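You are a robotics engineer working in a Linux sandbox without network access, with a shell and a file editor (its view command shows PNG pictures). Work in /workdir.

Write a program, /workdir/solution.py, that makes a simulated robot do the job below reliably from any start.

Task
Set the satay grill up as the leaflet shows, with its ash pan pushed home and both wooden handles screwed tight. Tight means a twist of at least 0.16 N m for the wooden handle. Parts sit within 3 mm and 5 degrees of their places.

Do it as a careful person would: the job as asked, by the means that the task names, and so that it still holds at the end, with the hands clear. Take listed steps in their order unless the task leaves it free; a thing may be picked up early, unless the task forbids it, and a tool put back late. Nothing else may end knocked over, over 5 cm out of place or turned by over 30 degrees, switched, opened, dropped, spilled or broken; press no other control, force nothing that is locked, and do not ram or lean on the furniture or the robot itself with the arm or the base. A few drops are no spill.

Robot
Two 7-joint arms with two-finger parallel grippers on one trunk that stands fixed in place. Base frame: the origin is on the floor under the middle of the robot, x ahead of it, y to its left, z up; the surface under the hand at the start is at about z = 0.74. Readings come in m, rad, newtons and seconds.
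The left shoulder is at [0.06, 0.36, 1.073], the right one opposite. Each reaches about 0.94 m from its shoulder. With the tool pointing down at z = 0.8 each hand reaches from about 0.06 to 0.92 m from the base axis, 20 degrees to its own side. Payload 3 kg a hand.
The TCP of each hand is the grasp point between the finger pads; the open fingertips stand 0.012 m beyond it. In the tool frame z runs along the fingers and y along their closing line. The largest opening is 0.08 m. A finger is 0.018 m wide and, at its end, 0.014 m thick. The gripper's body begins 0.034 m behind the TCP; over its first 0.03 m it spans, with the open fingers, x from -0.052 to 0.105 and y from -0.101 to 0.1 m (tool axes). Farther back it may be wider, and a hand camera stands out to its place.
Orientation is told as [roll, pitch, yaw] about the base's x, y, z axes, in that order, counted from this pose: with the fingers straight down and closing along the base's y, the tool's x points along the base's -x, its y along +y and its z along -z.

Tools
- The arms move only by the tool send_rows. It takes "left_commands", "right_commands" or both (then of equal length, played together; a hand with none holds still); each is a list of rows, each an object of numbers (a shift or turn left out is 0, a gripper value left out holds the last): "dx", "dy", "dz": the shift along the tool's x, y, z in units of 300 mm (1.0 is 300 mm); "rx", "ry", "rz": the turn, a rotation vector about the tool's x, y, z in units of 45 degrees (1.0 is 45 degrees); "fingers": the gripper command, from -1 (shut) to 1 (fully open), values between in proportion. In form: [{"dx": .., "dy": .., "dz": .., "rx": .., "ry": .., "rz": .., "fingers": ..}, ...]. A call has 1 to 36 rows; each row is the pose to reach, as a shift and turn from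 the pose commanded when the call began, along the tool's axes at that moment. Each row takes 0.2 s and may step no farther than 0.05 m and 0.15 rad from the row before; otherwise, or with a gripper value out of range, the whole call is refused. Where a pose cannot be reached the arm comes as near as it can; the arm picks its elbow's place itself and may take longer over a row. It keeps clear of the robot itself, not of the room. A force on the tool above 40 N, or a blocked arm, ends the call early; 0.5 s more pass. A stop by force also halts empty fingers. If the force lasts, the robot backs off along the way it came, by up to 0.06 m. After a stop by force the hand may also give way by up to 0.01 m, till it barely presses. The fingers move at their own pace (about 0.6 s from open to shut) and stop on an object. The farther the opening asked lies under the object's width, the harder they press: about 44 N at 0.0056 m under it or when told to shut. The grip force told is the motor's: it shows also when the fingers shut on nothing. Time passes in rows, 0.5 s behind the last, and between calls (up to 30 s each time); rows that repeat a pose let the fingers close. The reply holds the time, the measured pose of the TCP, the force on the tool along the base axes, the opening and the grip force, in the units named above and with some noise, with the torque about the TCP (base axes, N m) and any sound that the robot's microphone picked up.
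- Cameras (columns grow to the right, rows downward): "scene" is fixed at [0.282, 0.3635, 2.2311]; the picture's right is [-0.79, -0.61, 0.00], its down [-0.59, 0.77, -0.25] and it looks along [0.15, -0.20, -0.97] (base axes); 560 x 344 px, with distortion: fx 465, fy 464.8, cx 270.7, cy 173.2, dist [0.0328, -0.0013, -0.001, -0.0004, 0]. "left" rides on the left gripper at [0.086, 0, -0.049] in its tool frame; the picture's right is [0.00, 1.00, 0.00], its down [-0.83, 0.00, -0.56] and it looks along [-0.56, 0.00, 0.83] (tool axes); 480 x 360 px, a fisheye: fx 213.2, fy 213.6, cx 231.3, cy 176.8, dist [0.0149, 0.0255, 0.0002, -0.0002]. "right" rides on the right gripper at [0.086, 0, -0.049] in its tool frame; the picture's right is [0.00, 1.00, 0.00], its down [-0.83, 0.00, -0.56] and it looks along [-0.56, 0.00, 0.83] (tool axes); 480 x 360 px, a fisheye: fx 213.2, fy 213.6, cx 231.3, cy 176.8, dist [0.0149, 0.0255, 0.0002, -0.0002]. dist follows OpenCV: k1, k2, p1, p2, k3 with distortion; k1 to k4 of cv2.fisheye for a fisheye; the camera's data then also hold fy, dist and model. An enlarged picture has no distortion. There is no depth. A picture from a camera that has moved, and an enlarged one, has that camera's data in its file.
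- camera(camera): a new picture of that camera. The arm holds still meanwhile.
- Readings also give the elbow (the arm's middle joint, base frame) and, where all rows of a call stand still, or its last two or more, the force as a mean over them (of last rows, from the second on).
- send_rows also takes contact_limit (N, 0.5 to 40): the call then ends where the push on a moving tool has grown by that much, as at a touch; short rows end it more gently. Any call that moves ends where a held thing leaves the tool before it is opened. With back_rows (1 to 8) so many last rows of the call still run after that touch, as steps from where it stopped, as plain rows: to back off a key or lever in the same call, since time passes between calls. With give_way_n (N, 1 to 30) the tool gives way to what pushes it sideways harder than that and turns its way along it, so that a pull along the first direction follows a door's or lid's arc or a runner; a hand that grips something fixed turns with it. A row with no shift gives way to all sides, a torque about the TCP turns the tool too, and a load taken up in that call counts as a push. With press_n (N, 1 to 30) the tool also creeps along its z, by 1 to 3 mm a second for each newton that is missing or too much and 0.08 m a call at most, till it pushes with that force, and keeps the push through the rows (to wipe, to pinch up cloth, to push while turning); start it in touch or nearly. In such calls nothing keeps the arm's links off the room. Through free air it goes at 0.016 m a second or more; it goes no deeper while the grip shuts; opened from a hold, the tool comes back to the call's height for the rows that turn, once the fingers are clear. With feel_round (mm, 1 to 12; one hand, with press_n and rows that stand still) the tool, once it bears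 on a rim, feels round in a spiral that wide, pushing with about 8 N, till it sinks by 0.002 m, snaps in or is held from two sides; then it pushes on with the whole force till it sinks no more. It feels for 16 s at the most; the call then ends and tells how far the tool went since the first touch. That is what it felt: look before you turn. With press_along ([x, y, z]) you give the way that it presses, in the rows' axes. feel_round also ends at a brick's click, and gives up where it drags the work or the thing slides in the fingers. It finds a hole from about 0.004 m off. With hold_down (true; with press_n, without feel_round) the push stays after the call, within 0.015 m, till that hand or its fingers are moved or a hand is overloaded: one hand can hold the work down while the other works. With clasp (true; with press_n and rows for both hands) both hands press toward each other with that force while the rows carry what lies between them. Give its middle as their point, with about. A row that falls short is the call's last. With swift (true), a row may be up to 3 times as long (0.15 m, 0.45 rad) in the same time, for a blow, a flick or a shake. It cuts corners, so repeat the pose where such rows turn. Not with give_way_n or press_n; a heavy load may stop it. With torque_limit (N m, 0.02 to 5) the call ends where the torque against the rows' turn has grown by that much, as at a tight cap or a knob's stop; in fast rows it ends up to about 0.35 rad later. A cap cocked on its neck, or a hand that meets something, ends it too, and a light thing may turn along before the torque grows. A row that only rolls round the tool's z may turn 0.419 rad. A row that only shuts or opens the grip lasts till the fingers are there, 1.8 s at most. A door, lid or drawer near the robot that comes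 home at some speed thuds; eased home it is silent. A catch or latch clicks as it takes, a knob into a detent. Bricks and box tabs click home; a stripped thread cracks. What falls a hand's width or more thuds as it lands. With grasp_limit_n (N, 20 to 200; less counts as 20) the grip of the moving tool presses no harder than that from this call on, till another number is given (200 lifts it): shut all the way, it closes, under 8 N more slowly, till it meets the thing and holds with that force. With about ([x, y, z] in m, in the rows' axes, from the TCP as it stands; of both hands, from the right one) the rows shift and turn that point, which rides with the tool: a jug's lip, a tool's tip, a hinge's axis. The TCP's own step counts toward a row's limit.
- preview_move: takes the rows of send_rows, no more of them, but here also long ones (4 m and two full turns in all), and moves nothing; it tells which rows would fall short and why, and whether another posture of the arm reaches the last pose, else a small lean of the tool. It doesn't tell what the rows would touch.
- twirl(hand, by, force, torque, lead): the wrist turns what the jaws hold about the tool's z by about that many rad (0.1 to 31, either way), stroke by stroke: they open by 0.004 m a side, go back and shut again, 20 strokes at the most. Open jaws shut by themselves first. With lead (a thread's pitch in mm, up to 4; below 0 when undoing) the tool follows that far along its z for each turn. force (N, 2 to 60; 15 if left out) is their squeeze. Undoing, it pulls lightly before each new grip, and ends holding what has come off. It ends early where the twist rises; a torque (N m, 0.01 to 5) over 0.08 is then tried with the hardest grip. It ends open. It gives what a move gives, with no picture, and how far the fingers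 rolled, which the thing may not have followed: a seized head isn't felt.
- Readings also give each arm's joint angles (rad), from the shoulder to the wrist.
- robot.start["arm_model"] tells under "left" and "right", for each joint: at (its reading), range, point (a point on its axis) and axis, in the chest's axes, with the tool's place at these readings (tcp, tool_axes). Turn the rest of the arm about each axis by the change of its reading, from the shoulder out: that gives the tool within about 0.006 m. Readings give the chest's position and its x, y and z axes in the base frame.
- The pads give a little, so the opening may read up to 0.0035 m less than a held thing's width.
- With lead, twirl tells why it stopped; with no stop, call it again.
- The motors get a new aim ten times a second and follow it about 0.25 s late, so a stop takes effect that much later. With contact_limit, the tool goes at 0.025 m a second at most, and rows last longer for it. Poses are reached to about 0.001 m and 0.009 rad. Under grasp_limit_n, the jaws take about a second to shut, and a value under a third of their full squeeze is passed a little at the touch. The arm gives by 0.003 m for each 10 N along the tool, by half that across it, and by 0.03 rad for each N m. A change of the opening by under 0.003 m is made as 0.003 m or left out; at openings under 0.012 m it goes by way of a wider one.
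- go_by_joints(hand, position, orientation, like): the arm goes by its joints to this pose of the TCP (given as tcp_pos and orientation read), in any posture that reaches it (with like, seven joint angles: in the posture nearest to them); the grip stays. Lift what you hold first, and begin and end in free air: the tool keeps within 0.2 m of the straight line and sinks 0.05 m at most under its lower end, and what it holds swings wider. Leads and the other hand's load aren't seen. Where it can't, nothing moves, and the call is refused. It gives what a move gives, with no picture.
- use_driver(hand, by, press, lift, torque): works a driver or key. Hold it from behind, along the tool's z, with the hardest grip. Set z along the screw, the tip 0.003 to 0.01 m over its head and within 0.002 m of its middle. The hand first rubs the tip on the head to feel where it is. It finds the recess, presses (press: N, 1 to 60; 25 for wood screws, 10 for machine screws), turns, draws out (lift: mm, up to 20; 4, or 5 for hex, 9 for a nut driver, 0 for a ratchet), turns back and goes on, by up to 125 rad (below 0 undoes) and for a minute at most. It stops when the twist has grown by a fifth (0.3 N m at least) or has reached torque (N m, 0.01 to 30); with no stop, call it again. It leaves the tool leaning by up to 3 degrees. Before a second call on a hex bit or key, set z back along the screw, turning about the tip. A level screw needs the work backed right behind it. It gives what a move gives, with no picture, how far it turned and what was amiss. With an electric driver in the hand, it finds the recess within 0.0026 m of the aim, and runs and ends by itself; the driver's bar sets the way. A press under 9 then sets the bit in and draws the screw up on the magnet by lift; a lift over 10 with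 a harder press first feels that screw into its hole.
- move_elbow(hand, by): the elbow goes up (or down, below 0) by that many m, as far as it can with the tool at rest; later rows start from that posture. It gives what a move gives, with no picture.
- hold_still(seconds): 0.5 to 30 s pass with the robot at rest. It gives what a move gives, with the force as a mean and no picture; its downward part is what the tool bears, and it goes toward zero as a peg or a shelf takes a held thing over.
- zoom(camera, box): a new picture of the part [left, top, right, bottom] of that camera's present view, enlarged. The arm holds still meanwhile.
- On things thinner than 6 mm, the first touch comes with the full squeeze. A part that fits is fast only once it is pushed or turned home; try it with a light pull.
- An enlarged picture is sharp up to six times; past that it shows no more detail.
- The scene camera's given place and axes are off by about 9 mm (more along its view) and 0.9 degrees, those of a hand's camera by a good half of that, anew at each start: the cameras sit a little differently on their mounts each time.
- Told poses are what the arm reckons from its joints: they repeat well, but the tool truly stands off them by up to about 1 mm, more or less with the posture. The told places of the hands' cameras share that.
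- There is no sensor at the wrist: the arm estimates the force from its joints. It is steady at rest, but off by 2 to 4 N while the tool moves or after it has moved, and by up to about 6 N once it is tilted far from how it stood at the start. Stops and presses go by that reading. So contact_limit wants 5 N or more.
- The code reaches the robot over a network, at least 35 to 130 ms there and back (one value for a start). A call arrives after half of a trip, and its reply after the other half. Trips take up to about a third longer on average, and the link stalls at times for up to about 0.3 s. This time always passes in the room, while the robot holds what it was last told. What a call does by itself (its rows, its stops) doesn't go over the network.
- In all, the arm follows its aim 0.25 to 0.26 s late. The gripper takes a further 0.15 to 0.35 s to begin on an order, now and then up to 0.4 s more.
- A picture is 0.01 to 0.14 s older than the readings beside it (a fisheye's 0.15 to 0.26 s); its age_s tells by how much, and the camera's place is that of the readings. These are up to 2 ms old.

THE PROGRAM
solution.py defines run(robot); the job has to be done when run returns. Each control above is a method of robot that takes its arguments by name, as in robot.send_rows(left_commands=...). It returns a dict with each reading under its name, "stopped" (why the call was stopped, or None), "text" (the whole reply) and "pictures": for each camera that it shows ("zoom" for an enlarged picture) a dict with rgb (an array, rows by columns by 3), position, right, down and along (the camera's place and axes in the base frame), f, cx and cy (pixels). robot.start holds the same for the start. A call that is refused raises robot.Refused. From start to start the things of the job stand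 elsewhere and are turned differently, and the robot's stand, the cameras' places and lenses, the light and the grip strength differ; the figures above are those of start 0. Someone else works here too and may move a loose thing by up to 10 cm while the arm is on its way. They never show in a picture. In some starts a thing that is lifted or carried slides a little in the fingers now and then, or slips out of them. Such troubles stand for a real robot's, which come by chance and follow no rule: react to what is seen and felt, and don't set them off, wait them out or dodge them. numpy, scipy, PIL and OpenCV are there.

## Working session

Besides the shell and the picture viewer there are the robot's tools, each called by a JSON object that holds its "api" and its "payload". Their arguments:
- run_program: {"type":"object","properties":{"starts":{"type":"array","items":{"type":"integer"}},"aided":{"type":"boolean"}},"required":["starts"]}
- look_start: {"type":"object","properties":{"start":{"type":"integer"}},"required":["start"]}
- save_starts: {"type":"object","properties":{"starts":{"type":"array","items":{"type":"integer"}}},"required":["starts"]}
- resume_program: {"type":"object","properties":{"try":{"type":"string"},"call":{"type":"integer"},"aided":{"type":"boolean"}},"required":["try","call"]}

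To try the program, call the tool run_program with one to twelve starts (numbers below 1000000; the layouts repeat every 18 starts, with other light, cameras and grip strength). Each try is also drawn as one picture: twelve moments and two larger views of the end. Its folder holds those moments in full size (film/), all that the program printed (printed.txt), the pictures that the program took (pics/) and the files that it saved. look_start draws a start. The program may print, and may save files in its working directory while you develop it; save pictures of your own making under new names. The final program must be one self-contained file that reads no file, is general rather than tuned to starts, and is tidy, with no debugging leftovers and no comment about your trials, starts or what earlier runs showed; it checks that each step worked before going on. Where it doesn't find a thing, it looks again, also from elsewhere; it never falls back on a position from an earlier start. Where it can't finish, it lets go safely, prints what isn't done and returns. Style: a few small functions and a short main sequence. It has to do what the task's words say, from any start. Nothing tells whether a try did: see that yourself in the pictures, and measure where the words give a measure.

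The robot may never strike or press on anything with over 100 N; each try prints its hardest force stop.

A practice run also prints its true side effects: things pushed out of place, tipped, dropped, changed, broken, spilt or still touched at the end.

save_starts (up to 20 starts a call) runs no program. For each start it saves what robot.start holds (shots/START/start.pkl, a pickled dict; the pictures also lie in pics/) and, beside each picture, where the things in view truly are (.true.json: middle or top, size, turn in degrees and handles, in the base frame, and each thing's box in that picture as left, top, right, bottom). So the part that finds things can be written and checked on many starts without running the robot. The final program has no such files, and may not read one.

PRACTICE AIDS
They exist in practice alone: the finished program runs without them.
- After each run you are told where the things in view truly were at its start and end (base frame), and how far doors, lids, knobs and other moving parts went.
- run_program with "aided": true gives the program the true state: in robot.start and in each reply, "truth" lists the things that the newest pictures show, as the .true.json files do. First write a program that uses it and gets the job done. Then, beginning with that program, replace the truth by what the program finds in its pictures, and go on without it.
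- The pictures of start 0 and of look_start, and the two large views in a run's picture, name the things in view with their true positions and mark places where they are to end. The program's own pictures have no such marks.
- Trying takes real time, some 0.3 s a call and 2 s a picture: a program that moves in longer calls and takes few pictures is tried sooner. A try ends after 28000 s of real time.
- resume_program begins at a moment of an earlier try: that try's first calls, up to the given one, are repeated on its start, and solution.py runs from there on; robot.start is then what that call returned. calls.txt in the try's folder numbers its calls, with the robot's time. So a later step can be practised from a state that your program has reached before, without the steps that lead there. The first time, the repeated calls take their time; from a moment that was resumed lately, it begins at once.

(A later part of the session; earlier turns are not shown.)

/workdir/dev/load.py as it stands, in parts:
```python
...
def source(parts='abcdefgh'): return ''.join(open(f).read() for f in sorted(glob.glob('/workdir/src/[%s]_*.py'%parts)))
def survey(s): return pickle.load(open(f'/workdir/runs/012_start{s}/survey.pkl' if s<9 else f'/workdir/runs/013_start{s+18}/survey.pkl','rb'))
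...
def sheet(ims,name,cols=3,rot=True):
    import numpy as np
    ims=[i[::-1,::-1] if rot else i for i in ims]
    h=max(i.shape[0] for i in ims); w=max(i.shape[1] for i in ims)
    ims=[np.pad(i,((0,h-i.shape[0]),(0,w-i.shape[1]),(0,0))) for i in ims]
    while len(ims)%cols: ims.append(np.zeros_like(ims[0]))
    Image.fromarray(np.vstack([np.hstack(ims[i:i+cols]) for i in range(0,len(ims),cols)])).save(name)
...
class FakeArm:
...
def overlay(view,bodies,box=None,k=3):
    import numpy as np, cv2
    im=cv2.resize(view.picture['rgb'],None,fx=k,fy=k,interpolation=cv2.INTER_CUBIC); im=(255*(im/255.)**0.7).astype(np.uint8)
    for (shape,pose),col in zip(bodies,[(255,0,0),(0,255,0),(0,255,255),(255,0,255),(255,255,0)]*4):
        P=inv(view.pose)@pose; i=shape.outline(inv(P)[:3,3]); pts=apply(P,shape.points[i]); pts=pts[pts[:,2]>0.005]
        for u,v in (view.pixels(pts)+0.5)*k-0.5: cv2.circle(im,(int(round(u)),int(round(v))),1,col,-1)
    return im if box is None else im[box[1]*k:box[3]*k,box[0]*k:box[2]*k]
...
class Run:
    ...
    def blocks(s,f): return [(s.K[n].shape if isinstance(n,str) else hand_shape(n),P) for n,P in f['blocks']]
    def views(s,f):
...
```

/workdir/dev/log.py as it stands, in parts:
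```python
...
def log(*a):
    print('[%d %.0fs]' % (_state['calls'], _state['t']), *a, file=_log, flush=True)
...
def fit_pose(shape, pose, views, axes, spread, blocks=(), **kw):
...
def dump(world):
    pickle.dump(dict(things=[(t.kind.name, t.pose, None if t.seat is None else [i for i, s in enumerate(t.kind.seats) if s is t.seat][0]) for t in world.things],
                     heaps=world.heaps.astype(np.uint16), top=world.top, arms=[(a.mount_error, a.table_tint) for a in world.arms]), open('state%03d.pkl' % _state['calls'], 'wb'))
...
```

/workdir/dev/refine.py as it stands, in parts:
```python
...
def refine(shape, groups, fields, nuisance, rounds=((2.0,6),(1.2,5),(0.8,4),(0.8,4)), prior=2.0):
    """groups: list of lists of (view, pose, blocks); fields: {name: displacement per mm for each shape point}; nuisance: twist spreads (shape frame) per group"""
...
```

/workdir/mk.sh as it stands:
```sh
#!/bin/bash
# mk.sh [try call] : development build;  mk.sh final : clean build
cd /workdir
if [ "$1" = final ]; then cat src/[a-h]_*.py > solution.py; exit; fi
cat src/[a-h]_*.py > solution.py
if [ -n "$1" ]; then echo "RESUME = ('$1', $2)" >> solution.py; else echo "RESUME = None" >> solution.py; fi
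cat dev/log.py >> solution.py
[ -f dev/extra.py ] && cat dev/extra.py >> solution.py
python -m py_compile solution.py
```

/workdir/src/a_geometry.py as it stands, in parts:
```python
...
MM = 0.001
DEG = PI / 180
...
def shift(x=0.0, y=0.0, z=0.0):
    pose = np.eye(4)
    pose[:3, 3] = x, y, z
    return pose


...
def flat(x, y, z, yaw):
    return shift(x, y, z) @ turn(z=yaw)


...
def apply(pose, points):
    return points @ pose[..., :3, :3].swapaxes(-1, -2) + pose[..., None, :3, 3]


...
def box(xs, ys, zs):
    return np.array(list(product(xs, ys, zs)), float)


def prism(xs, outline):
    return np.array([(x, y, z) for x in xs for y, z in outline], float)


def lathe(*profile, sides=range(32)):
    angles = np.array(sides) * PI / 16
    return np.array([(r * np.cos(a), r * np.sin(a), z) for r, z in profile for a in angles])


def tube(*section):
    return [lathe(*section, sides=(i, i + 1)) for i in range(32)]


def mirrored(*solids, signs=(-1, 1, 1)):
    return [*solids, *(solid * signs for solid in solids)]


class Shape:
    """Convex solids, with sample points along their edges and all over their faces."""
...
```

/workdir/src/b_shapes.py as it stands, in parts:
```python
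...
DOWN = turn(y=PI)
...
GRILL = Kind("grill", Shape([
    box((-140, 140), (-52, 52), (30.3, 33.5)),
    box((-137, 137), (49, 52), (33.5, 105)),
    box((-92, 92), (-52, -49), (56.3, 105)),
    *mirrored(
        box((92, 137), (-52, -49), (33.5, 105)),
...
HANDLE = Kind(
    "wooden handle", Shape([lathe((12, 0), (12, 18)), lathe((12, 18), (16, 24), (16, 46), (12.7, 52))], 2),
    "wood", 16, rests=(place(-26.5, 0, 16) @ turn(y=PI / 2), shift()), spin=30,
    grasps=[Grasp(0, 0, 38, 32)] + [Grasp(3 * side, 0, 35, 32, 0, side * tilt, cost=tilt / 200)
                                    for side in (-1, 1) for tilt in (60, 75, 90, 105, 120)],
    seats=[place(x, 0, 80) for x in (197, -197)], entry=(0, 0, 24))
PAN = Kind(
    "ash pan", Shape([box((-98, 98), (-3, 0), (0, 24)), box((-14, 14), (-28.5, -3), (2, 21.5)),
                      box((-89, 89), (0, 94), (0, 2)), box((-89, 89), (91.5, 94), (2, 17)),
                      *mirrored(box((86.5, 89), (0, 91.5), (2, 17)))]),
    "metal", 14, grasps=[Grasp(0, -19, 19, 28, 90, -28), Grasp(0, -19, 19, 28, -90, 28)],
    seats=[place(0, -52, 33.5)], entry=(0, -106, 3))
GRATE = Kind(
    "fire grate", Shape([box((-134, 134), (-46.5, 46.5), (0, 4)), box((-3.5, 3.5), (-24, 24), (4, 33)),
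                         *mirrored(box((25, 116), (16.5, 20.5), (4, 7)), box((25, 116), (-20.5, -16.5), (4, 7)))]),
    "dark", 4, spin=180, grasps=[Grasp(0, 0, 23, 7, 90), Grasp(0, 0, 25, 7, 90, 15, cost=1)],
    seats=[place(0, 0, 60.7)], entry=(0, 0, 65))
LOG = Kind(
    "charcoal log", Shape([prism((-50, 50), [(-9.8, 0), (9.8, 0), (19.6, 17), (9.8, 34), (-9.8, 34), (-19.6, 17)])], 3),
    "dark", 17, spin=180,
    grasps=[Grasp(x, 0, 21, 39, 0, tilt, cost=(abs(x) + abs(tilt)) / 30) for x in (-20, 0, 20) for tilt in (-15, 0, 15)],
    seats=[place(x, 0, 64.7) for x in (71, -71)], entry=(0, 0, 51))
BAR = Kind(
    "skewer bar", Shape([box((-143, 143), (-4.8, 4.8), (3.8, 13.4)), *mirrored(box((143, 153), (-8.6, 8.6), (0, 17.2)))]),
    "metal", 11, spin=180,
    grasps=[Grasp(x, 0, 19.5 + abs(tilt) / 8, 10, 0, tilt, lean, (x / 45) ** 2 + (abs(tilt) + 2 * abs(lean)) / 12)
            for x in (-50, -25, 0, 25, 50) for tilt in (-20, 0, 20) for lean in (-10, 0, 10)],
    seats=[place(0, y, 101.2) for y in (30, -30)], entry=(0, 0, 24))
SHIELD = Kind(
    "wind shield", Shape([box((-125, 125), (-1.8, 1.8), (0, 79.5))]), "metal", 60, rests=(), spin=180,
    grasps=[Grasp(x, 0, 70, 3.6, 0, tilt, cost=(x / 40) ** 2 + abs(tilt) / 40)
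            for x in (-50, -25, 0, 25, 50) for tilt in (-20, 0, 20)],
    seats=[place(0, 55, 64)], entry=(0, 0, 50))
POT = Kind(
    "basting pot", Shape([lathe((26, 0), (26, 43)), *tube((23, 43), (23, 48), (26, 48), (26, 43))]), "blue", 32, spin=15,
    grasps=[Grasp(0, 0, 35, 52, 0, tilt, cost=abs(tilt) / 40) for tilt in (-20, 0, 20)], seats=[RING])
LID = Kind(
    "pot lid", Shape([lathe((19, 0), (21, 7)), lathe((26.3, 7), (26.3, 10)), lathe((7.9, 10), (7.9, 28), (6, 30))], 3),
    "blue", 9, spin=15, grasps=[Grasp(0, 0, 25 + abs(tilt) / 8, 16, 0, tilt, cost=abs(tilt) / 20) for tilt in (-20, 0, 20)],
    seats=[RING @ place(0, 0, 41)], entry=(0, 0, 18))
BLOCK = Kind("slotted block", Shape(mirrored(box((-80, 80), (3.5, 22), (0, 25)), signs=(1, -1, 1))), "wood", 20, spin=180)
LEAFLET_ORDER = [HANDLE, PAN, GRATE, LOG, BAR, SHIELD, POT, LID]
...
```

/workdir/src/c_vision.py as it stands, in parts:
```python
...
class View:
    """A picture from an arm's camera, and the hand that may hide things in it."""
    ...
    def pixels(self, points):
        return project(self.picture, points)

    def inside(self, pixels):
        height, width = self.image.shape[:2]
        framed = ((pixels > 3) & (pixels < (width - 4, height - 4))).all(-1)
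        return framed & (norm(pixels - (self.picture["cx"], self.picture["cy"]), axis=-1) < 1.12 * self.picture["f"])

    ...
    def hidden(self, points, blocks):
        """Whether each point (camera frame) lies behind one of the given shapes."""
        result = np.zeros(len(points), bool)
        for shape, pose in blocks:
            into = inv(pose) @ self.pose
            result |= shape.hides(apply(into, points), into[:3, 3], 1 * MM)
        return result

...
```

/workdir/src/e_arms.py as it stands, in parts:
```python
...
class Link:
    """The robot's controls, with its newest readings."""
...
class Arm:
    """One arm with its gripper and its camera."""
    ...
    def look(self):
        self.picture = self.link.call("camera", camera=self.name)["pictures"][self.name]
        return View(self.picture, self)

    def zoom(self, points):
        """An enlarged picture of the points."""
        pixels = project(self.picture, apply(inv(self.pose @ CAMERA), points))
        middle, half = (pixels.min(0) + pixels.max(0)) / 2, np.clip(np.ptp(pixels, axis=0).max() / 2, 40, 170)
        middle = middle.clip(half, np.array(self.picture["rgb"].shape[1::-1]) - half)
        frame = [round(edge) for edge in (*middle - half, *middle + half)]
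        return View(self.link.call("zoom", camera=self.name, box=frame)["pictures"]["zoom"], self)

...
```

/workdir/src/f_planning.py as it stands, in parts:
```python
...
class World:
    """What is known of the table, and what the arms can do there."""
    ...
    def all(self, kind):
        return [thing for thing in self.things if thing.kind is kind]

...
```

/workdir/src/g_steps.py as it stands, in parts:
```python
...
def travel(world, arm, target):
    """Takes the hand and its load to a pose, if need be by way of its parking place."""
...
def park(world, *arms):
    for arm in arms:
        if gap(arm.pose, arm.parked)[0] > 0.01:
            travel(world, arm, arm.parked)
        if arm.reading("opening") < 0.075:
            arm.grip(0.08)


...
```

```bash
cd /workdir && cat > dev/extra.py <<'E'


def _run(robot):
    link = Link(robot)
    world = World([Arm(link, "left", 1), Arm(link, "right", -1)])
    survey(world); shots = []
    kinds = (GRATE, PAN, LOG, POT, LID, HANDLE, BAR, SHIELD, BLOCK)
    things = [world.all(k)[0] for k in kinds]
    for arm in world.arms:
        for x, y, z, yaw in [(0.52, 0.12, 0.98, 0), (0.62, -0.02, 0.98, 55), (0.66, 0.2, 0.98, -180), (0.73, 0.47, 0.98, -90), (0.6, 0.25, 0.98, -90), (0.6, 0.25, 0.98, 90), (0.45, 0.4, 0.98, 0)]:
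            try: travel(world, arm, flat(x, arm.side * y + 0.03, z, arm.side * yaw * DEG) @ DOWN)
            except Trouble as e: log(e); continue
            v = arm.look()
            for t in things:
                pts = apply(t.pose, t.kind.shape.cloud); px = v.pixels(apply(inv(v.pose), pts)); c = apply(inv(v.pose), t.middle)[0]
                if v.inside(px).mean() > 0.6 and norm(c) < 0.42 and c[2] / norm(c) > 0.6 and not v.hidden(c[None], [v.hand])[0]:
                    z_ = arm.zoom(pts); shots.append((t.kind.name, t.pose, z_.picture, z_.pose, z_.tool))
        park(world, arm)
    pickle.dump(shots, open('shots.pkl', 'wb')); log(len(shots), [s[0] for s in shots])
E
./mk.sh 016_start14 63
```

```text
(no output)
```

{"api": "resume_program", "payload": {"try": "016_start14", "call": 63, "aided": true}}

```text
start 14: the program ran to its end; ended at 270 s after 74 calls; force stops 0; side effects: none; picture: runs/017_start14/film.png
truly, at the start (base frame, m): satay grill middle [0.678, 0.028, 0.798], turned -92.0 degrees; ash pan middle [0.482, -0.016, 0.752], turned -104.0 degrees; fire grate middle [0.596, 0.32, 0.757], turned 0.0 degrees; charcoal log middle [0.418, 0.185, 0.757], turned -89.0 degrees; skewer bar middle [0.579, -0.27, 0.749], turned 4.0 degrees; charcoal log middle [0.413, 0.359, 0.757], turned 82.0 degrees; skewer bar middle [0.596, -0.341, 0.749], turned 3.0 degrees; wind shield middle [0.679, 0.454, 0.788], turned -4.0 degrees; basting pot middle [0.498, -0.205, 0.764], turned 0.0 degrees; basting pot lid middle [0.536, -0.406, 0.755], turned -103.0 degrees; wooden handle middle [0.438, -0.432, 0.756], turned 147.0 degrees; wooden handle middle [0.675, -0.481, 0.756], turned -128.0 degrees
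truly, at the end (base frame, m): satay grill middle [0.678, 0.028, 0.798], turned -92.0 degrees; ash pan middle [0.482, -0.016, 0.752], turned -104.0 degrees; fire grate middle [0.596, 0.32, 0.757], turned 0.0 degrees; charcoal log middle [0.418, 0.185, 0.757], turned -89.0 degrees; skewer bar middle [0.579, -0.27, 0.749], turned 4.0 degrees; charcoal log middle [0.413, 0.359, 0.757], turned 82.0 degrees; skewer bar middle [0.596, -0.341, 0.749], turned 3.0 degrees; wind shield middle [0.679, 0.454, 0.788], turned -4.0 degrees; basting pot middle [0.498, -0.205, 0.764], turned 0.0 degrees; basting pot lid middle [0.536, -0.406, 0.755], turned -103.0 degrees; wooden handle middle [0.449, -0.491, 0.756], turned -116.0 degrees; wooden handle middle [0.675, -0.481, 0.756], turned -128.0 degrees; slotted block middle [0.679, 0.454, 0.753], turned -94.0 degrees
```

```bash
cd /workdir; rm dev/extra.py; cat runs/017_start14/log.txt | cut -c1-900; cat > /tmp/z1.py <<'E'
exec(open('/workdir/dev/load.py').read()); exec(source('abcde')); exec(open('dev/refine.py').read())
np.set_printoptions(suppress=True,linewidth=200,precision=2)
K={k.name:k for k in LEAFLET_ORDER+[GRILL,BLOCK]}
def shots(name,fitted=True):
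    out=[]
    for n,pose,pic,vp,tool in pickle.load(open('runs/017_start14/shots.pkl','rb')):
        if n.endswith(name):
            a=FakeArm('left'); v=View(pic,a); a.mount_error=inv(v.told)@vp; k=K[n]
            if fitted: pose,q=fit_pose(k.shape,pose,[v],shift(*apply(pose,k.shape.middle)[0]),(1.5,1.5,1,0.15,0.15,0.3))
            out.append((v,pose,k))
    return out
if __name__=='__main__':
    ims=[]
    for name in sys.argv[1:]:
        n,*idx=name.split(':'); S=shots(n)
        for v,p,k in ([S[int(i)] for i in idx] or S): ims.append(overlay(v,[(k.shape,p)],None,2 if idx else 1))
    sheet(ims,'pics/a.png',2 if idx else 4,False)
E
python /tmp/z1.py grate bar shield
```

```text
[0 0s] START 14:41:50 vm 2 /workdir/runs/017_start14
[137 270s] 42 ['fire grate', 'ash pan', 'charcoal log', 'ash pan', 'charcoal log', 'fire grate', 'wind shield', 'slotted block', 'fire grate', 'wind shield', 'slotted block', 'fire grate', 'charcoal log', 'fire grate', 'charcoal log', 'wind shield', 'slotted block', 'fire grate', 'charcoal log', 'wind shield', 'slotted block', 'ash pan', 'basting pot', 'skewer bar', 'ash pan', 'ash pan', 'basting pot', 'pot lid', 'skewer bar', 'pot lid', 'wooden handle', 'skewer bar', 'ash pan', 'basting pot', 'skewer bar', 'basting pot', 'pot lid', 'skewer bar', 'basting pot', 'pot lid', 'wooden handle', 'skewer bar']
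[137 270s] END 14:45:12 cpu 3
```

View /workdir/pics/a.png

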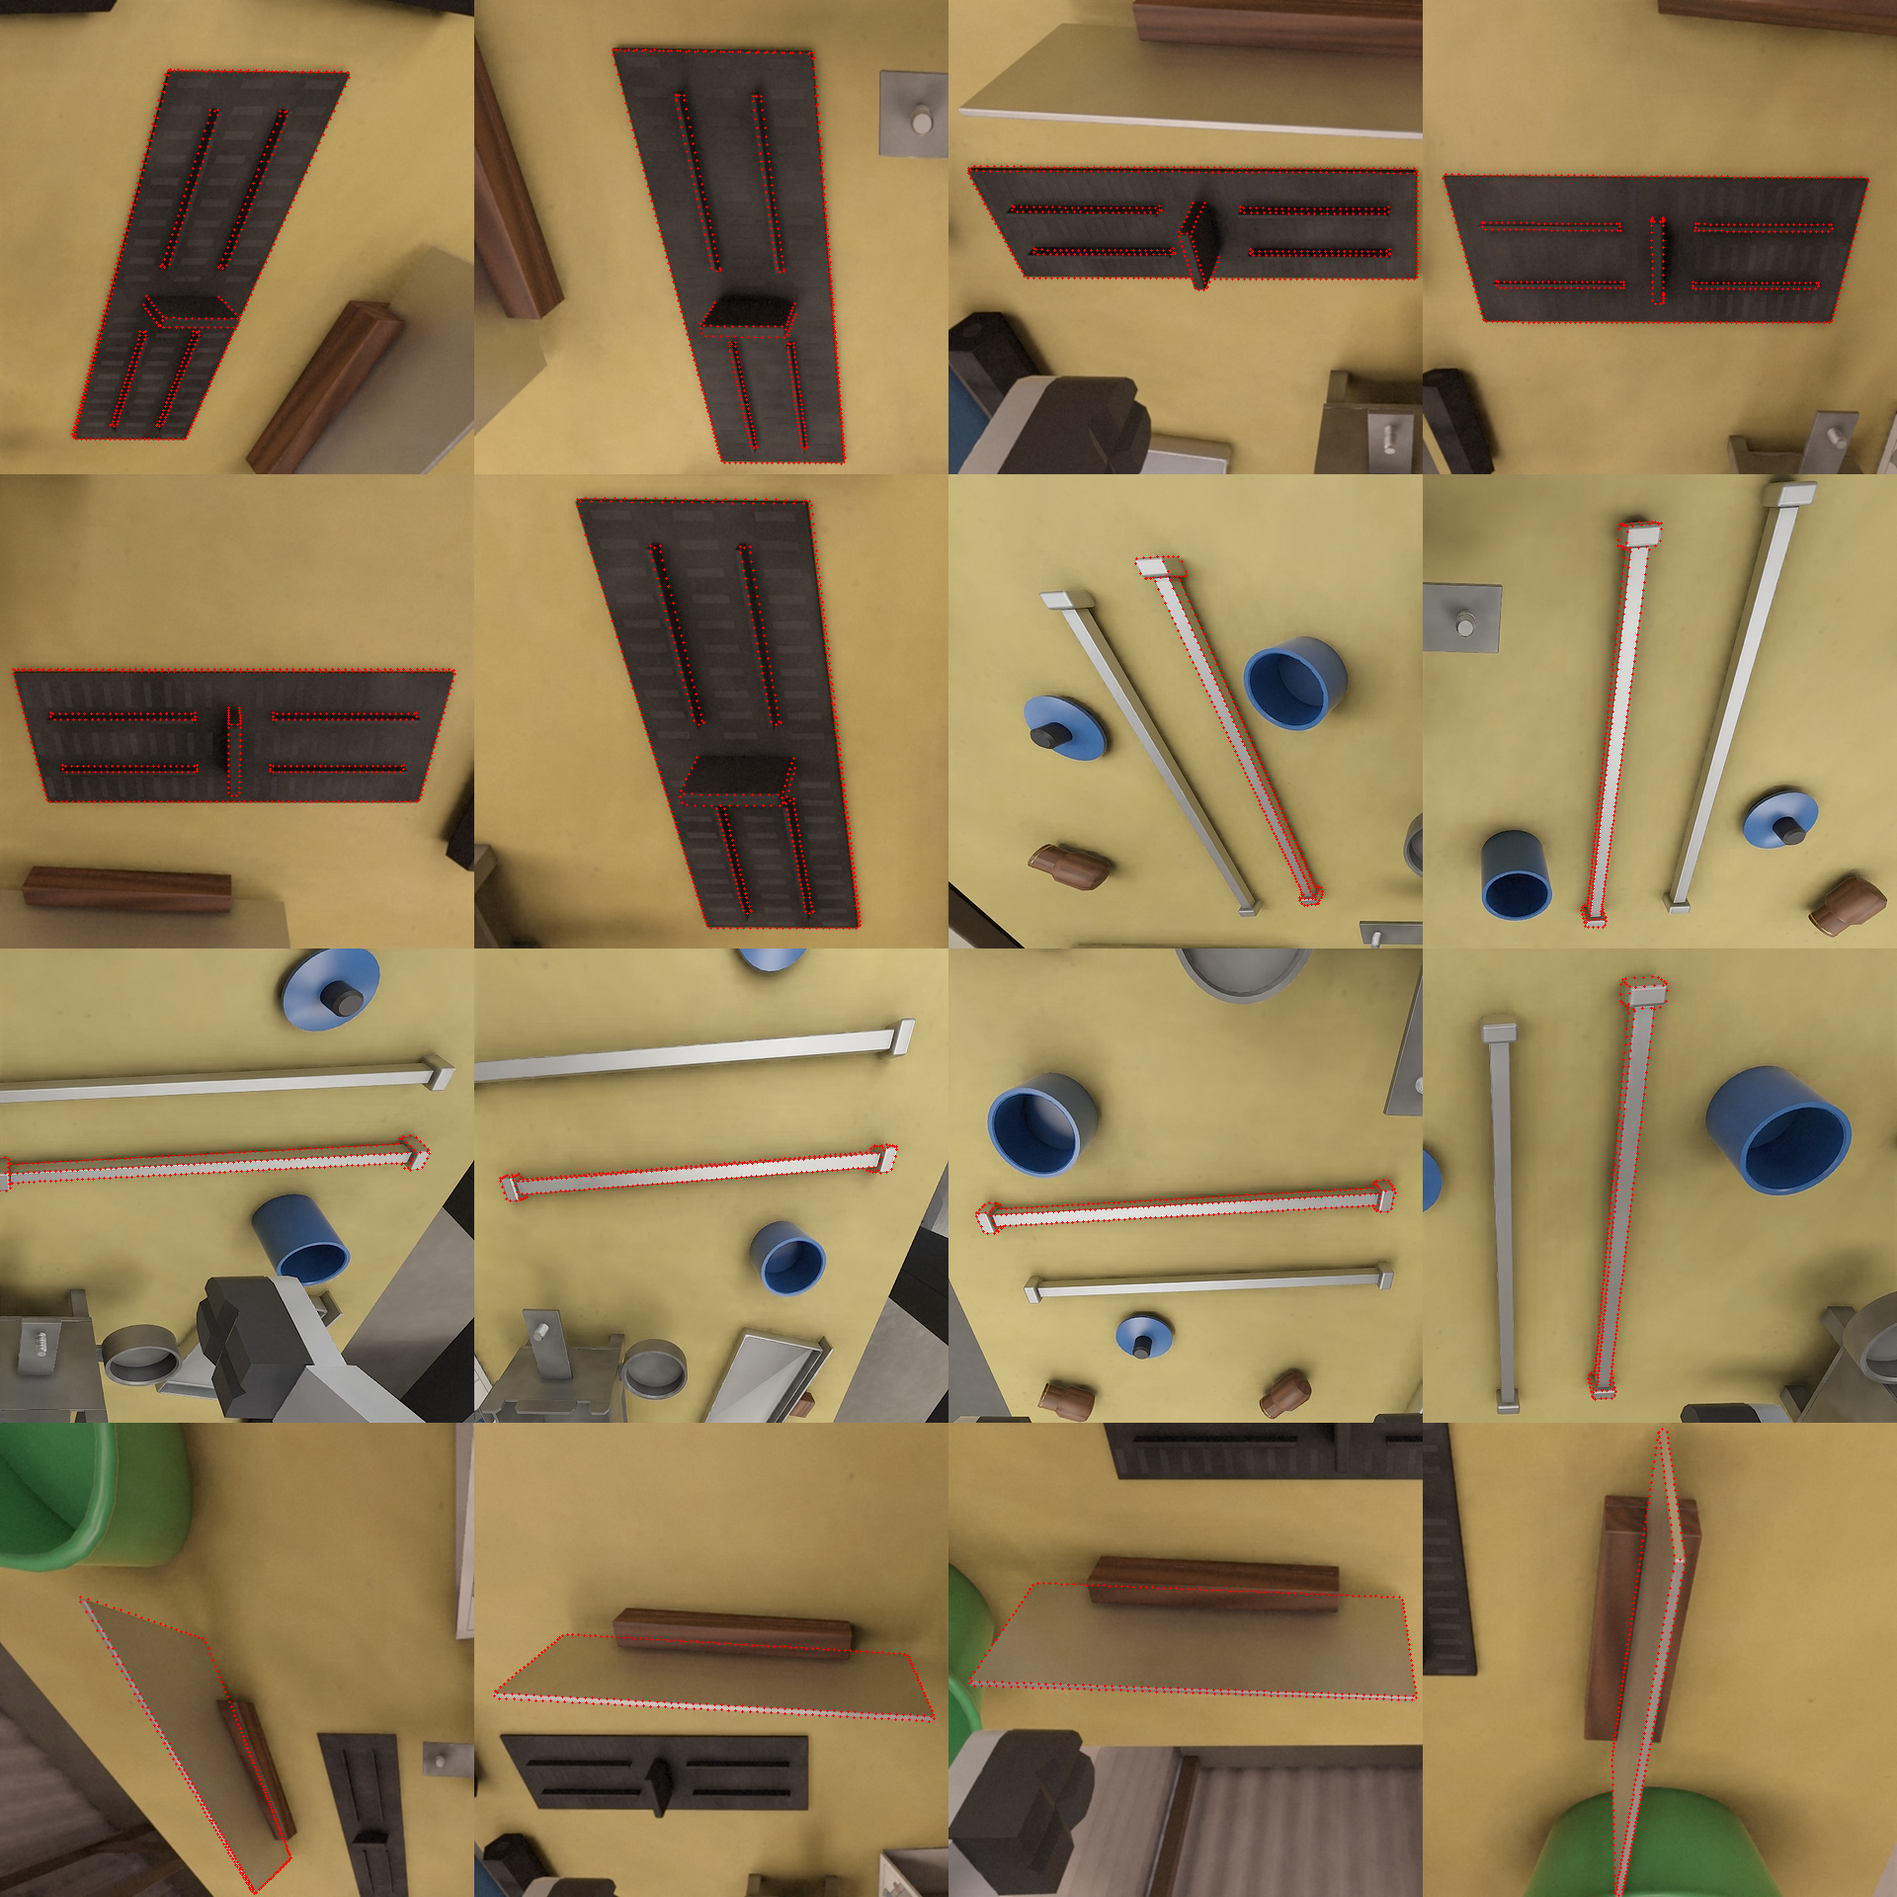

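```bash
cd /workdir && cat > /tmp/z2.py <<'E'
__name__='x'; exec(open('/tmp/z1.py').read())
def param(build,p0,groups,N=(1.0,1.0,0.5,0.1,0.1,0.2),iters=3,fixed=(),step=3):
    p=dict(p0)
    for it in range(iters):
        S=Shape(build(**p),step); F={}
        V0=np.vstack(S.solids)
        for n in p:
            if n in fixed: continue
            V1=np.vstack(build(**{**p,n:p[n]+0.01}))*MM; dV=(V1-V0)/(0.01*MM)
            # interpolate the vertex displacement along each edge
            f=np.zeros_like(S.points)
            for i,(q,t) in enumerate(zip(S.points,S.tangents)):
                r=V0-q; a=r@t; off=norm(r-a[:,None]*t,axis=1); on=np.flatnonzero(off<2e-6)
                lo=on[a[on]<0]; hi=on[a[on]>0]
                if len(lo) and len(hi):
                    l=lo[a[lo].argmax()]; h=hi[a[hi].argmin()]; w=-a[l]/(a[h]-a[l]); f[i]=dV[l]*(1-w)+dV[h]*w
            F[n]=f
        import io,contextlib; b=io.StringIO()
        with contextlib.redirect_stdout(b): X=refine(S,groups,F,N,prior=3)
        import re; res={n:(float(v),float(sd)) for n,v,sd in re.findall(r'(\w+) ([+-][\d.]+)\(([\d.]+)\)',b.getvalue())}
        for n,(v,sd) in res.items(): p[n]+=v
    print(b.getvalue()[:10],' '.join('%s=%.1f(%.2f)'%(n,p[n],res[n][1]) for n in res),'\n   pose',X.mean(0),X.std(0)); return p
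def G(name): return [[(v,p,[v.hand])] for v,p,k in shots(name,False)]
B=dict(
 grate=(lambda x,y,t,tx,ty,tz,r0,r1,ri,ro,rz:[box((-x,x),(-y,y),(0,t)),box((-tx,tx),(-ty,ty),(t,tz)),*mirrored(box((r0,r1),(ri,ro),(t,rz)),box((r0,r1),(-ro,-ri),(t,rz)))],
        dict(x=134,y=46.5,t=3.5,tx=3.5,ty=24,tz=33,r0=23,r1=116,ri=16.5,ro=19.8,rz=11)),
 bar=(lambda a,b,h,k:[box((-a,a),(-h,h),(k-h,k+h)),*mirrored(box((a,b),(-k,k),(0,2*k)))],dict(a=145,b=153,h=4.8,k=8.8)),
 shield=(lambda x,y,z:[box((-x,x),(-y,y),(0,z))],dict(x=125,y=1.8,z=79.5)),
 log=(lambda x,a,b,z:[prism((-x,x),[(-a,0),(a,0),(b,z/2),(a,z),(-a,z),(-b,z/2)])],dict(x=50,a=9.8,b=19.6,z=34)),
 pot=(lambda r,i,z,f:[lathe((r,0),(r,f)),*tube((i,f),(i,z),(r,z),(r,f))],dict(r=26,i=23,z=48,f=4)),
 lid=(lambda r,z0,z1,k,kz,k2,top:[lathe((19,0),(21,z0)),lathe((r,z0),(r,z1)),lathe((k,z1),(k,kz),(k2,top))],dict(r=26.3,z0=7,z1=10,k=7.9,kz=28,k2=6,top=30)),
 pan=(lambda fx,ft,fz,kx,ky,k0,k1,x,xi,y,yi,z,t:[box((-fx,fx),(-ft,0),(0,fz)),box((-kx,kx),(-ky,-ft),(k0,k1)),box((-x,x),(0,y),(0,t)),box((-x,x),(yi,y),(t,z)),*mirrored(box((xi,x),(0,yi),(t,z)))],
        dict(fx=98,ft=3,fz=24,kx=14,ky=28.5,k0=2,k1=21.5,x=89,xi=86.5,y=94,yi=91.5,z=17,t=2)))
if __name__=='x':
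  for n in sys.argv[1:]:
    print(n); param(*B[n],G(n))
E
export OMP_NUM_THREADS=1 OPENBLAS_NUM_THREADS=1; python /tmp/z2.py grate bar shield log > /tmp/a1.txt 2>&1 & python /tmp/z2.py pan pot lid > /tmp/a2.txt 2>&1; wait; cat /tmp/a1.txt /tmp/a2.txt; python /tmp/z1.py pan:0:2:4 lid:1 pot:2 log:1
```

```text
grate
Traceback (most recent call last):
  File "/tmp/z2.py", line 36, in <module>
    print(n); param(*B[n],G(n))
              ~~~~~^^^^^^^^^^^^
  File "/tmp/z2.py", line 5, in param
    S=Shape(build(**p),step); F={}
  File "<string>", line 111, in __init__
  File "scipy/spatial/_qhull.pyx", line 2492, in scipy.spatial._qhull.ConvexHull.__init__
  File "scipy/spatial/_qhull.pyx", line 356, in scipy.spatial._qhull._Qhull.__init__
scipy.spatial._qhull.QhullError: QH6154 Qhull precision error: Initial simplex is flat (facet 1 is coplanar with the interior point)

While executing:  | qhull i Qt
Options selected for Qhull 2020.2.r 2020/08/31:
  run-id 1042655784  incidence  Qtriangulate  _pre-merge  _zero-centrum
  _max-width 0.093  Error-roundoff 1.2e-16  _one-merge 8.6e-16
  _near-inside 4.3e-15  Visible-distance 2.5e-16  U-max-coplanar 2.5e-16
  Width-outside 4.9e-16  _wide-facet 1.5e-15  _maxoutside 9.9e-16

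precision problems (corrected unless 'Q0' or an error)
      2 degenerate hyperplanes recomputed with gaussian elimination
      2 nearly singular or axis-parallel hyperplanes
      2 zero divisors during back substitute
      3 zero divisors during gaussian elimination

The input to qhull appears to be less than 3 dimensional, or a
computation has overflowed.

Qhull could not construct a clearly convex simplex from points:
- p2(v4): 0.024 0.018 0.0032
- p1(v3): 0.024 0.018 0.0094
- p4(v2):  0.12 0.018 0.0032
- p0(v1): 0.024 0.018 0.0032

The center point is coplanar with a facet, or a vertex is coplanar
with a neighboring facet.  The maximum round off error for
computing distances is 1.2e-16.  The center point, facets and distances
to the center point are as follows:

center point  0.04761  0.01818 0.004777

facet p1 p4 p0 distance=    0
facet p2 p4 p0 distance=    0
facet p2 p1 p0 distance= -0.023
facet p2 p1 p4 distance=    0

These points either have a maximum or minimum x-coordinate, or
they maximize the determinant for k coordinates.  Trial points
are first selected from points that maximize a coordinate.

The min and max coordinates for each dimension are:
  0:   0.02437    0.1173  difference= 0.09294
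  1:   0.01818   0.01818  difference=    0
  2:   0.00325   0.00936  difference= 0.00611

If the input should be full dimensional, you have several options that
may determine an initial simplex:
  - use 'QJ'  to joggle the input and make it full dimensional
  - use 'QbB' to scale the points to the unit cube
  - use 'QR0' to randomly rotate the input for different maximum points
  - use 'Qs'  to search all points for the initial simplex
  - use 'En'  to specify a maximum roundoff error less than 1.2e-16.
  - trace execution with 'T3' to see the determinant for each point.

If the input is lower dimensional:
  - use 'QJ' to joggle the input and make it full dimensional
  - use 'Qbk:0Bk:0' to delete coordinate k from the input.  You should
    pick the coordinate with the least range.  The hull will have the
    correct topology.
  - determine the flat containing the points, rotate the points
    into a coordinate plane, and delete the other coordinates.
  - add one or more points to make the input full dimensional.

pan
share 0.89 fx=97.9(0.09) ft=2.4(0.03) fz=25.1(0.09) kx=13.9(0.06) ky=28.2(0.07) k0=3.0(0.33) k1=21.7(0.12) x=86.9(0.05) xi=86.8(0.05) y=91.6(0.06) yi=91.6(0.06) z=16.5(0.08) t=-0.1(0.08) 
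   pose [ 0.42  0.08 -0.09 -0.01 -0.02 -0.04] [0.68 0.44 1.06 0.09 0.04 0.06]
pot
share 0.60 r=26.2(0.03) i=23.8(0.03) z=47.1(0.13) f=4.0(1.50) 
   pose [ 0.14 -0.38  0.02  0.   -0.01 -0.  ] [0.33 0.37 0.06 0.02 0.01 0.  ]
lid
share 0.91 r=26.5(0.03) z0=8.9(0.17) z1=11.9(0.16) k=8.0(0.03) kz=29.8(0.16) k2=6.0(0.04) top=31.9(0.16) 
   pose [-0.05  0.06  0.04 -0.01 -0.01 -0.  ] [0.46 0.32 0.08 0.01 0.01 0.  ]
```

View /workdir/pics/a.png

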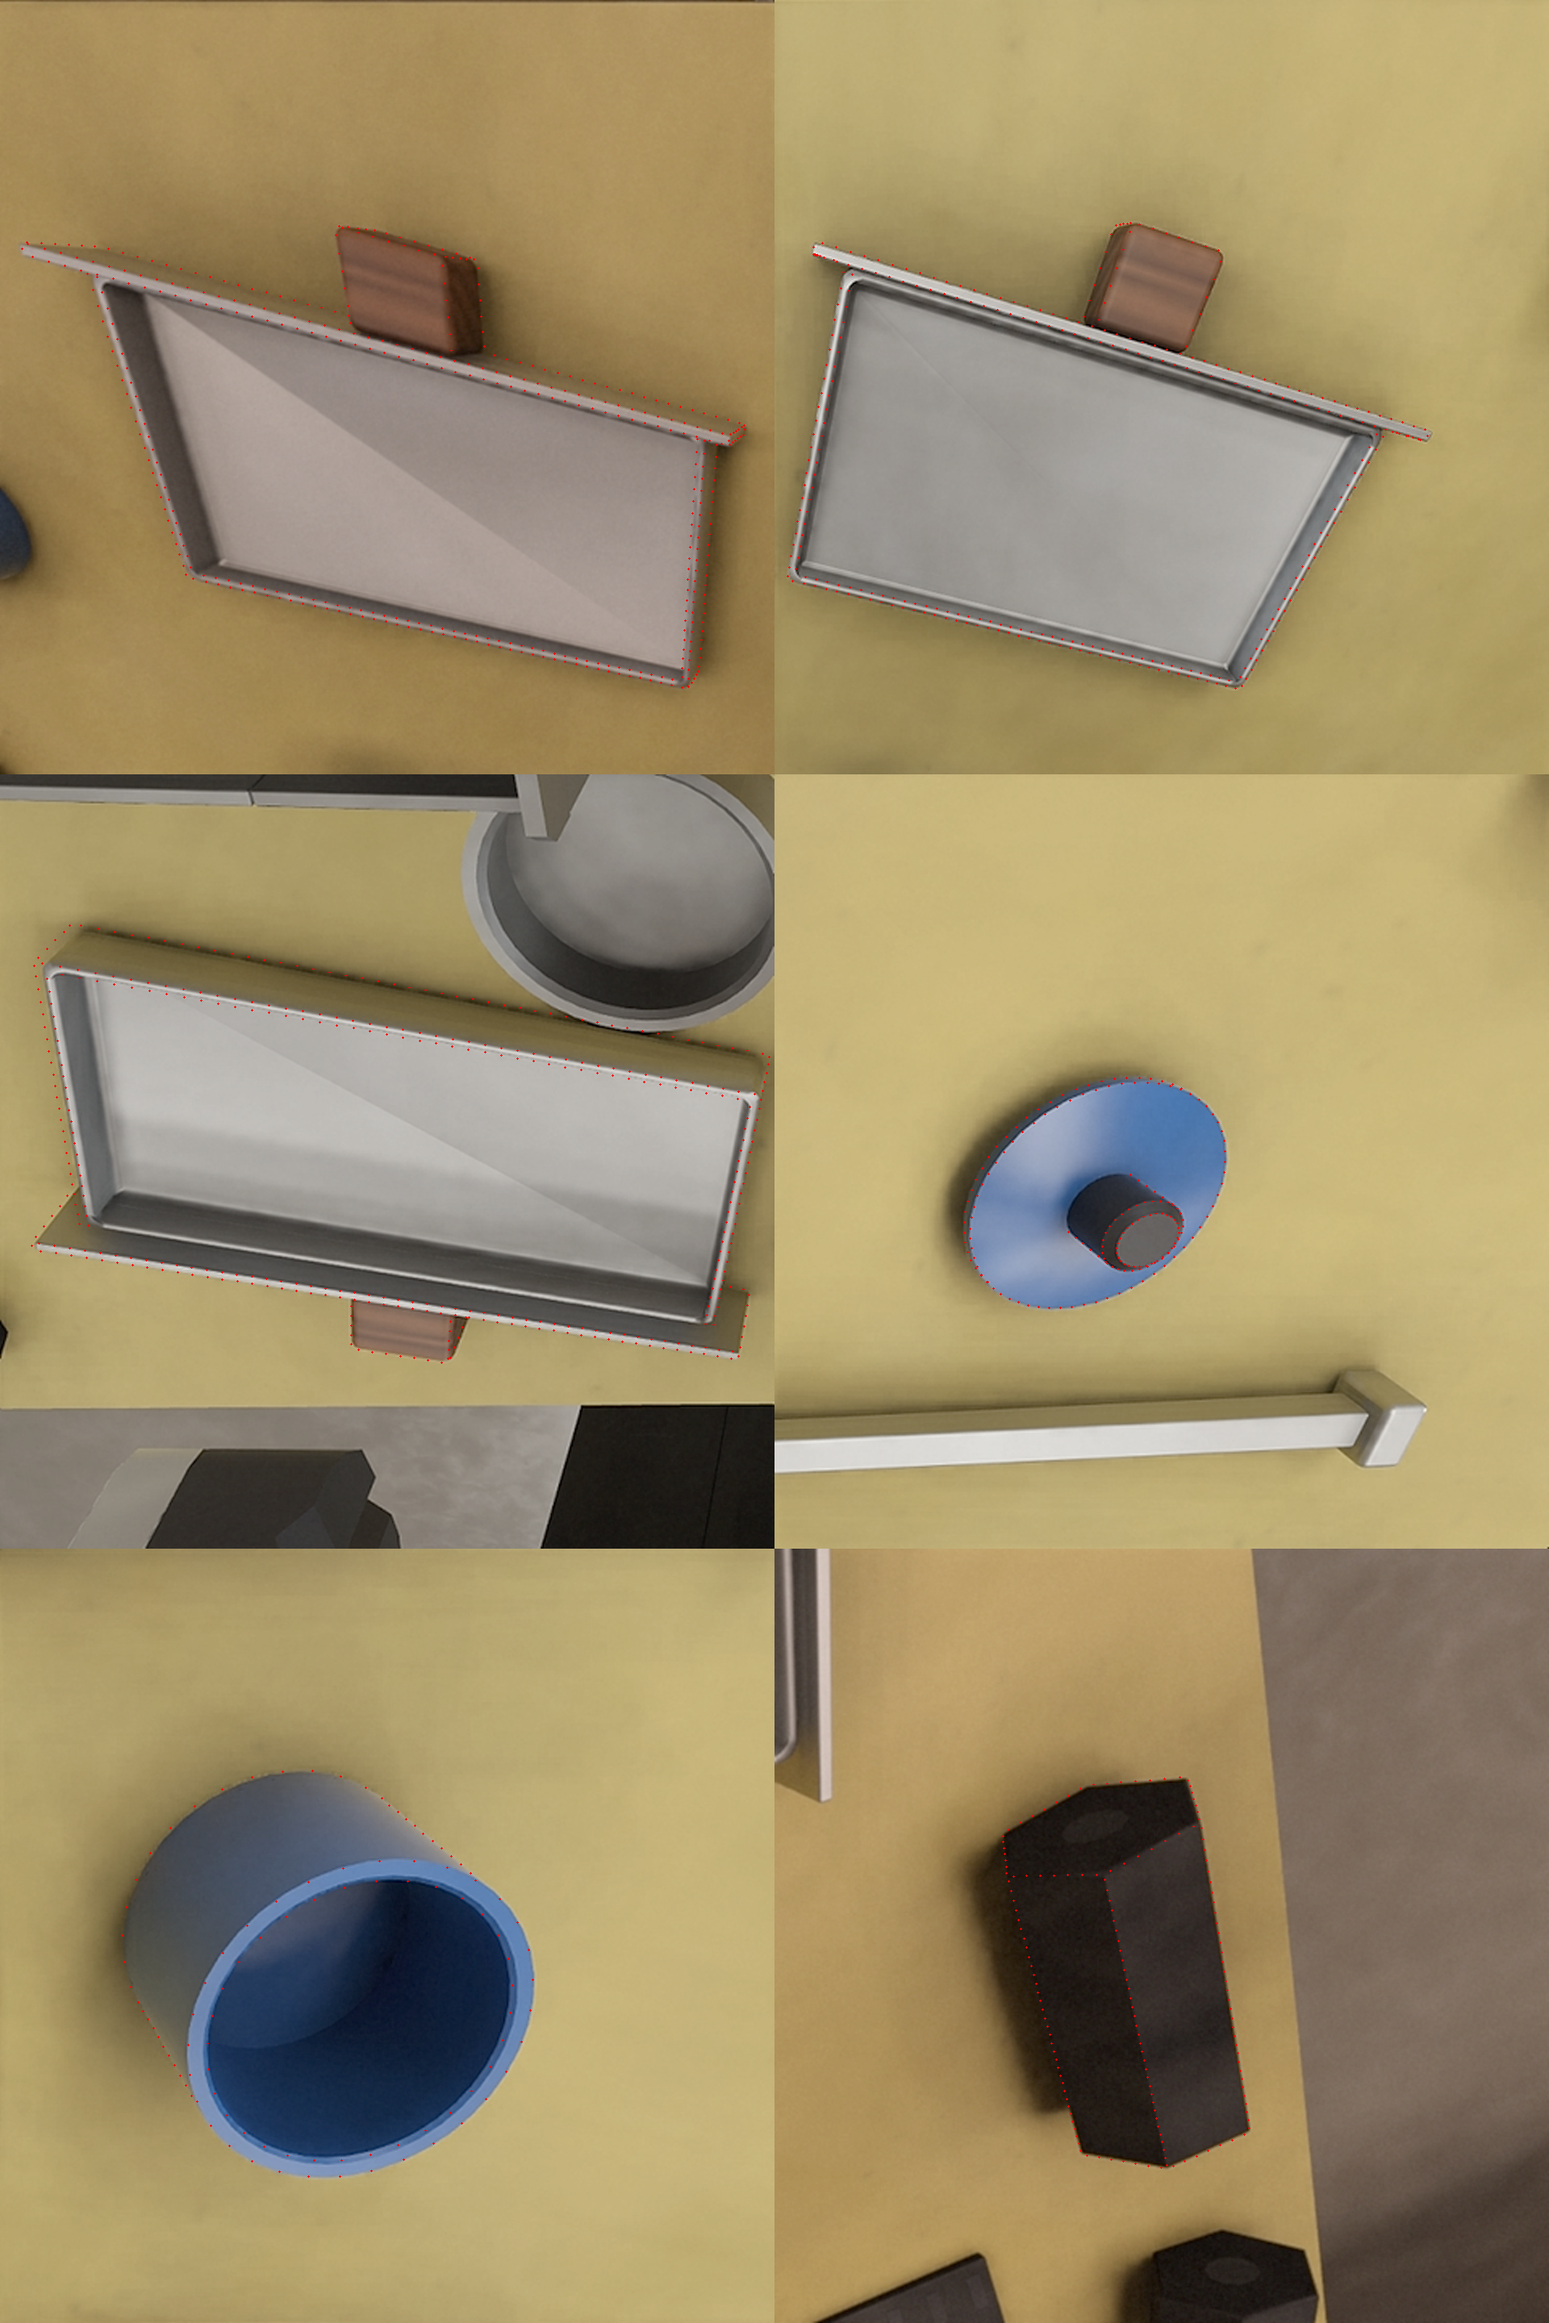

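```bash
cd /workdir && python - <<'E'
s=open('/tmp/z2.py').read()
s=s.replace("r0,r1,ri,ro,rz:[","r0,r1,ri,rz:[").replace("box((r0,r1),(ri,ro),(t,rz)),box((r0,r1),(-ro,-ri),(t,rz))","box((r0,r1),(ri,ri+3),(t,rz)),box((r0,r1),(-ri-3,-ri),(t,rz))").replace("ro=19.8,rz=11","rz=9.5").replace("r0=23,r1=116","r0=24,r1=117")
s=s.replace("lambda fx,ft,fz,kx,ky,k0,k1,x,xi,y,yi,z,t:[box((-fx,fx),(-ft,0),(0,fz)),box((-kx,kx),(-ky,-ft),(k0,k1)),box((-x,x),(0,y),(0,t)),box((-x,x),(yi,y),(t,z)),*mirrored(box((xi,x),(0,yi),(t,z)))]",
"lambda fx,ft,fz,kx,ky,k0,k1,x,y,z:[box((-fx,fx),(-ft,0),(0,fz)),box((-kx,kx),(-ky,-ft),(k0,k1)),box((-x,x),(0,y),(0,2.5)),box((-x,x),(y-2.5,y),(2.5,z)),box((-x,x),(0,2.5),(2.5,z)),*mirrored(box((x-2.5,x),(2.5,y-2.5),(2.5,z)))]").replace("x=89,xi=86.5,y=94,yi=91.5,z=17,t=2","x=88,y=94,z=17")
s=s.replace("def G(name): return [[(v,p,[v.hand])] for v,p,k in shots(name,False)]","""def G(name):
    out=[[(v,p,[v.hand])] for v,p,k in shots(name,False)]
    for run in ('016_start14','016_start13'):
        R=Run(run)
        for f in R.fits:
            if f['kind'].name.endswith(name) and f['who']=='refit_load' and len(f['poses'])==2 and f['tilt']==0 and f['pose'][2,2]>0.9998 and norm(apply(f['pose'],f['kind'].shape.middle)[0]-f['true'])<0.004:
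                out.append([(v,f['pose'],[v.hand]+R.blocks(f)) for v in R.views(f)])
    print(len(out)); return out""")
open('/tmp/z2.py','w').write(s)
E
export OMP_NUM_THREADS=1 OPENBLAS_NUM_THREADS=1; python /tmp/z2.py grate bar > /tmp/a1.txt 2>&1 & python /tmp/z2.py pan shield log > /tmp/a2.txt 2>&1; wait; cut -c1-200 /tmp/a1.txt | head -12; cut -c1-200 /tmp/a2.txt | head -12
```

```text
grate
13
share 0.75 x=134.3(0.05) y=46.6(0.02) t=3.0(0.04) tx=3.9(0.03) ty=23.2(0.06) tz=32.8(0.08) r0=25.2(0.06) r1=117.1(0.07) ri=16.6(0.02) rz=11.3(0.04) 
   pose [ 0.16  0.2   0.14  0.01 -0.03 -0.02] [0.51 0.7  1.07 0.06 0.04 0.04]
bar
6
share 0.90 a=143.9(0.10) b=153.0(0.12) h=4.6(0.02) k=8.7(0.06) 
   pose [-0.31  0.07  0.18  0.    0.    0.09] [0.96 0.79 0.15 0.   0.02 0.09]
pan
10
share 0.88 fx=97.6(0.08) ft=2.4(0.03) fz=24.9(0.08) kx=13.7(0.06) ky=27.9(0.07) k0=2.5(0.23) k1=21.9(0.12) x=88.2(0.04) y=93.3(0.05) z=16.8(0.07) 
   pose [ 0.05 -0.06  0.17  0.04 -0.02 -0.  ] [0.19 0.64 0.48 0.04 0.05 0.06]
shield
4
share 0.88 x=124.5(0.12) y=1.7(0.02) z=79.9(0.13) 
   pose [-0.2  -0.2   0.   -0.    0.02  0.02] [0.51 0.75 0.19 0.01 0.01 0.05]
log
5
share 0.88 x=49.7(0.05) a=9.8(0.02) b=19.6(0.03) z=34.1(0.09) 
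   pose [ 0.08  0.06  0.08 -0.01  0.    0.01] [0.51 0.57 0.18 0.01 0.01 0.06]
```

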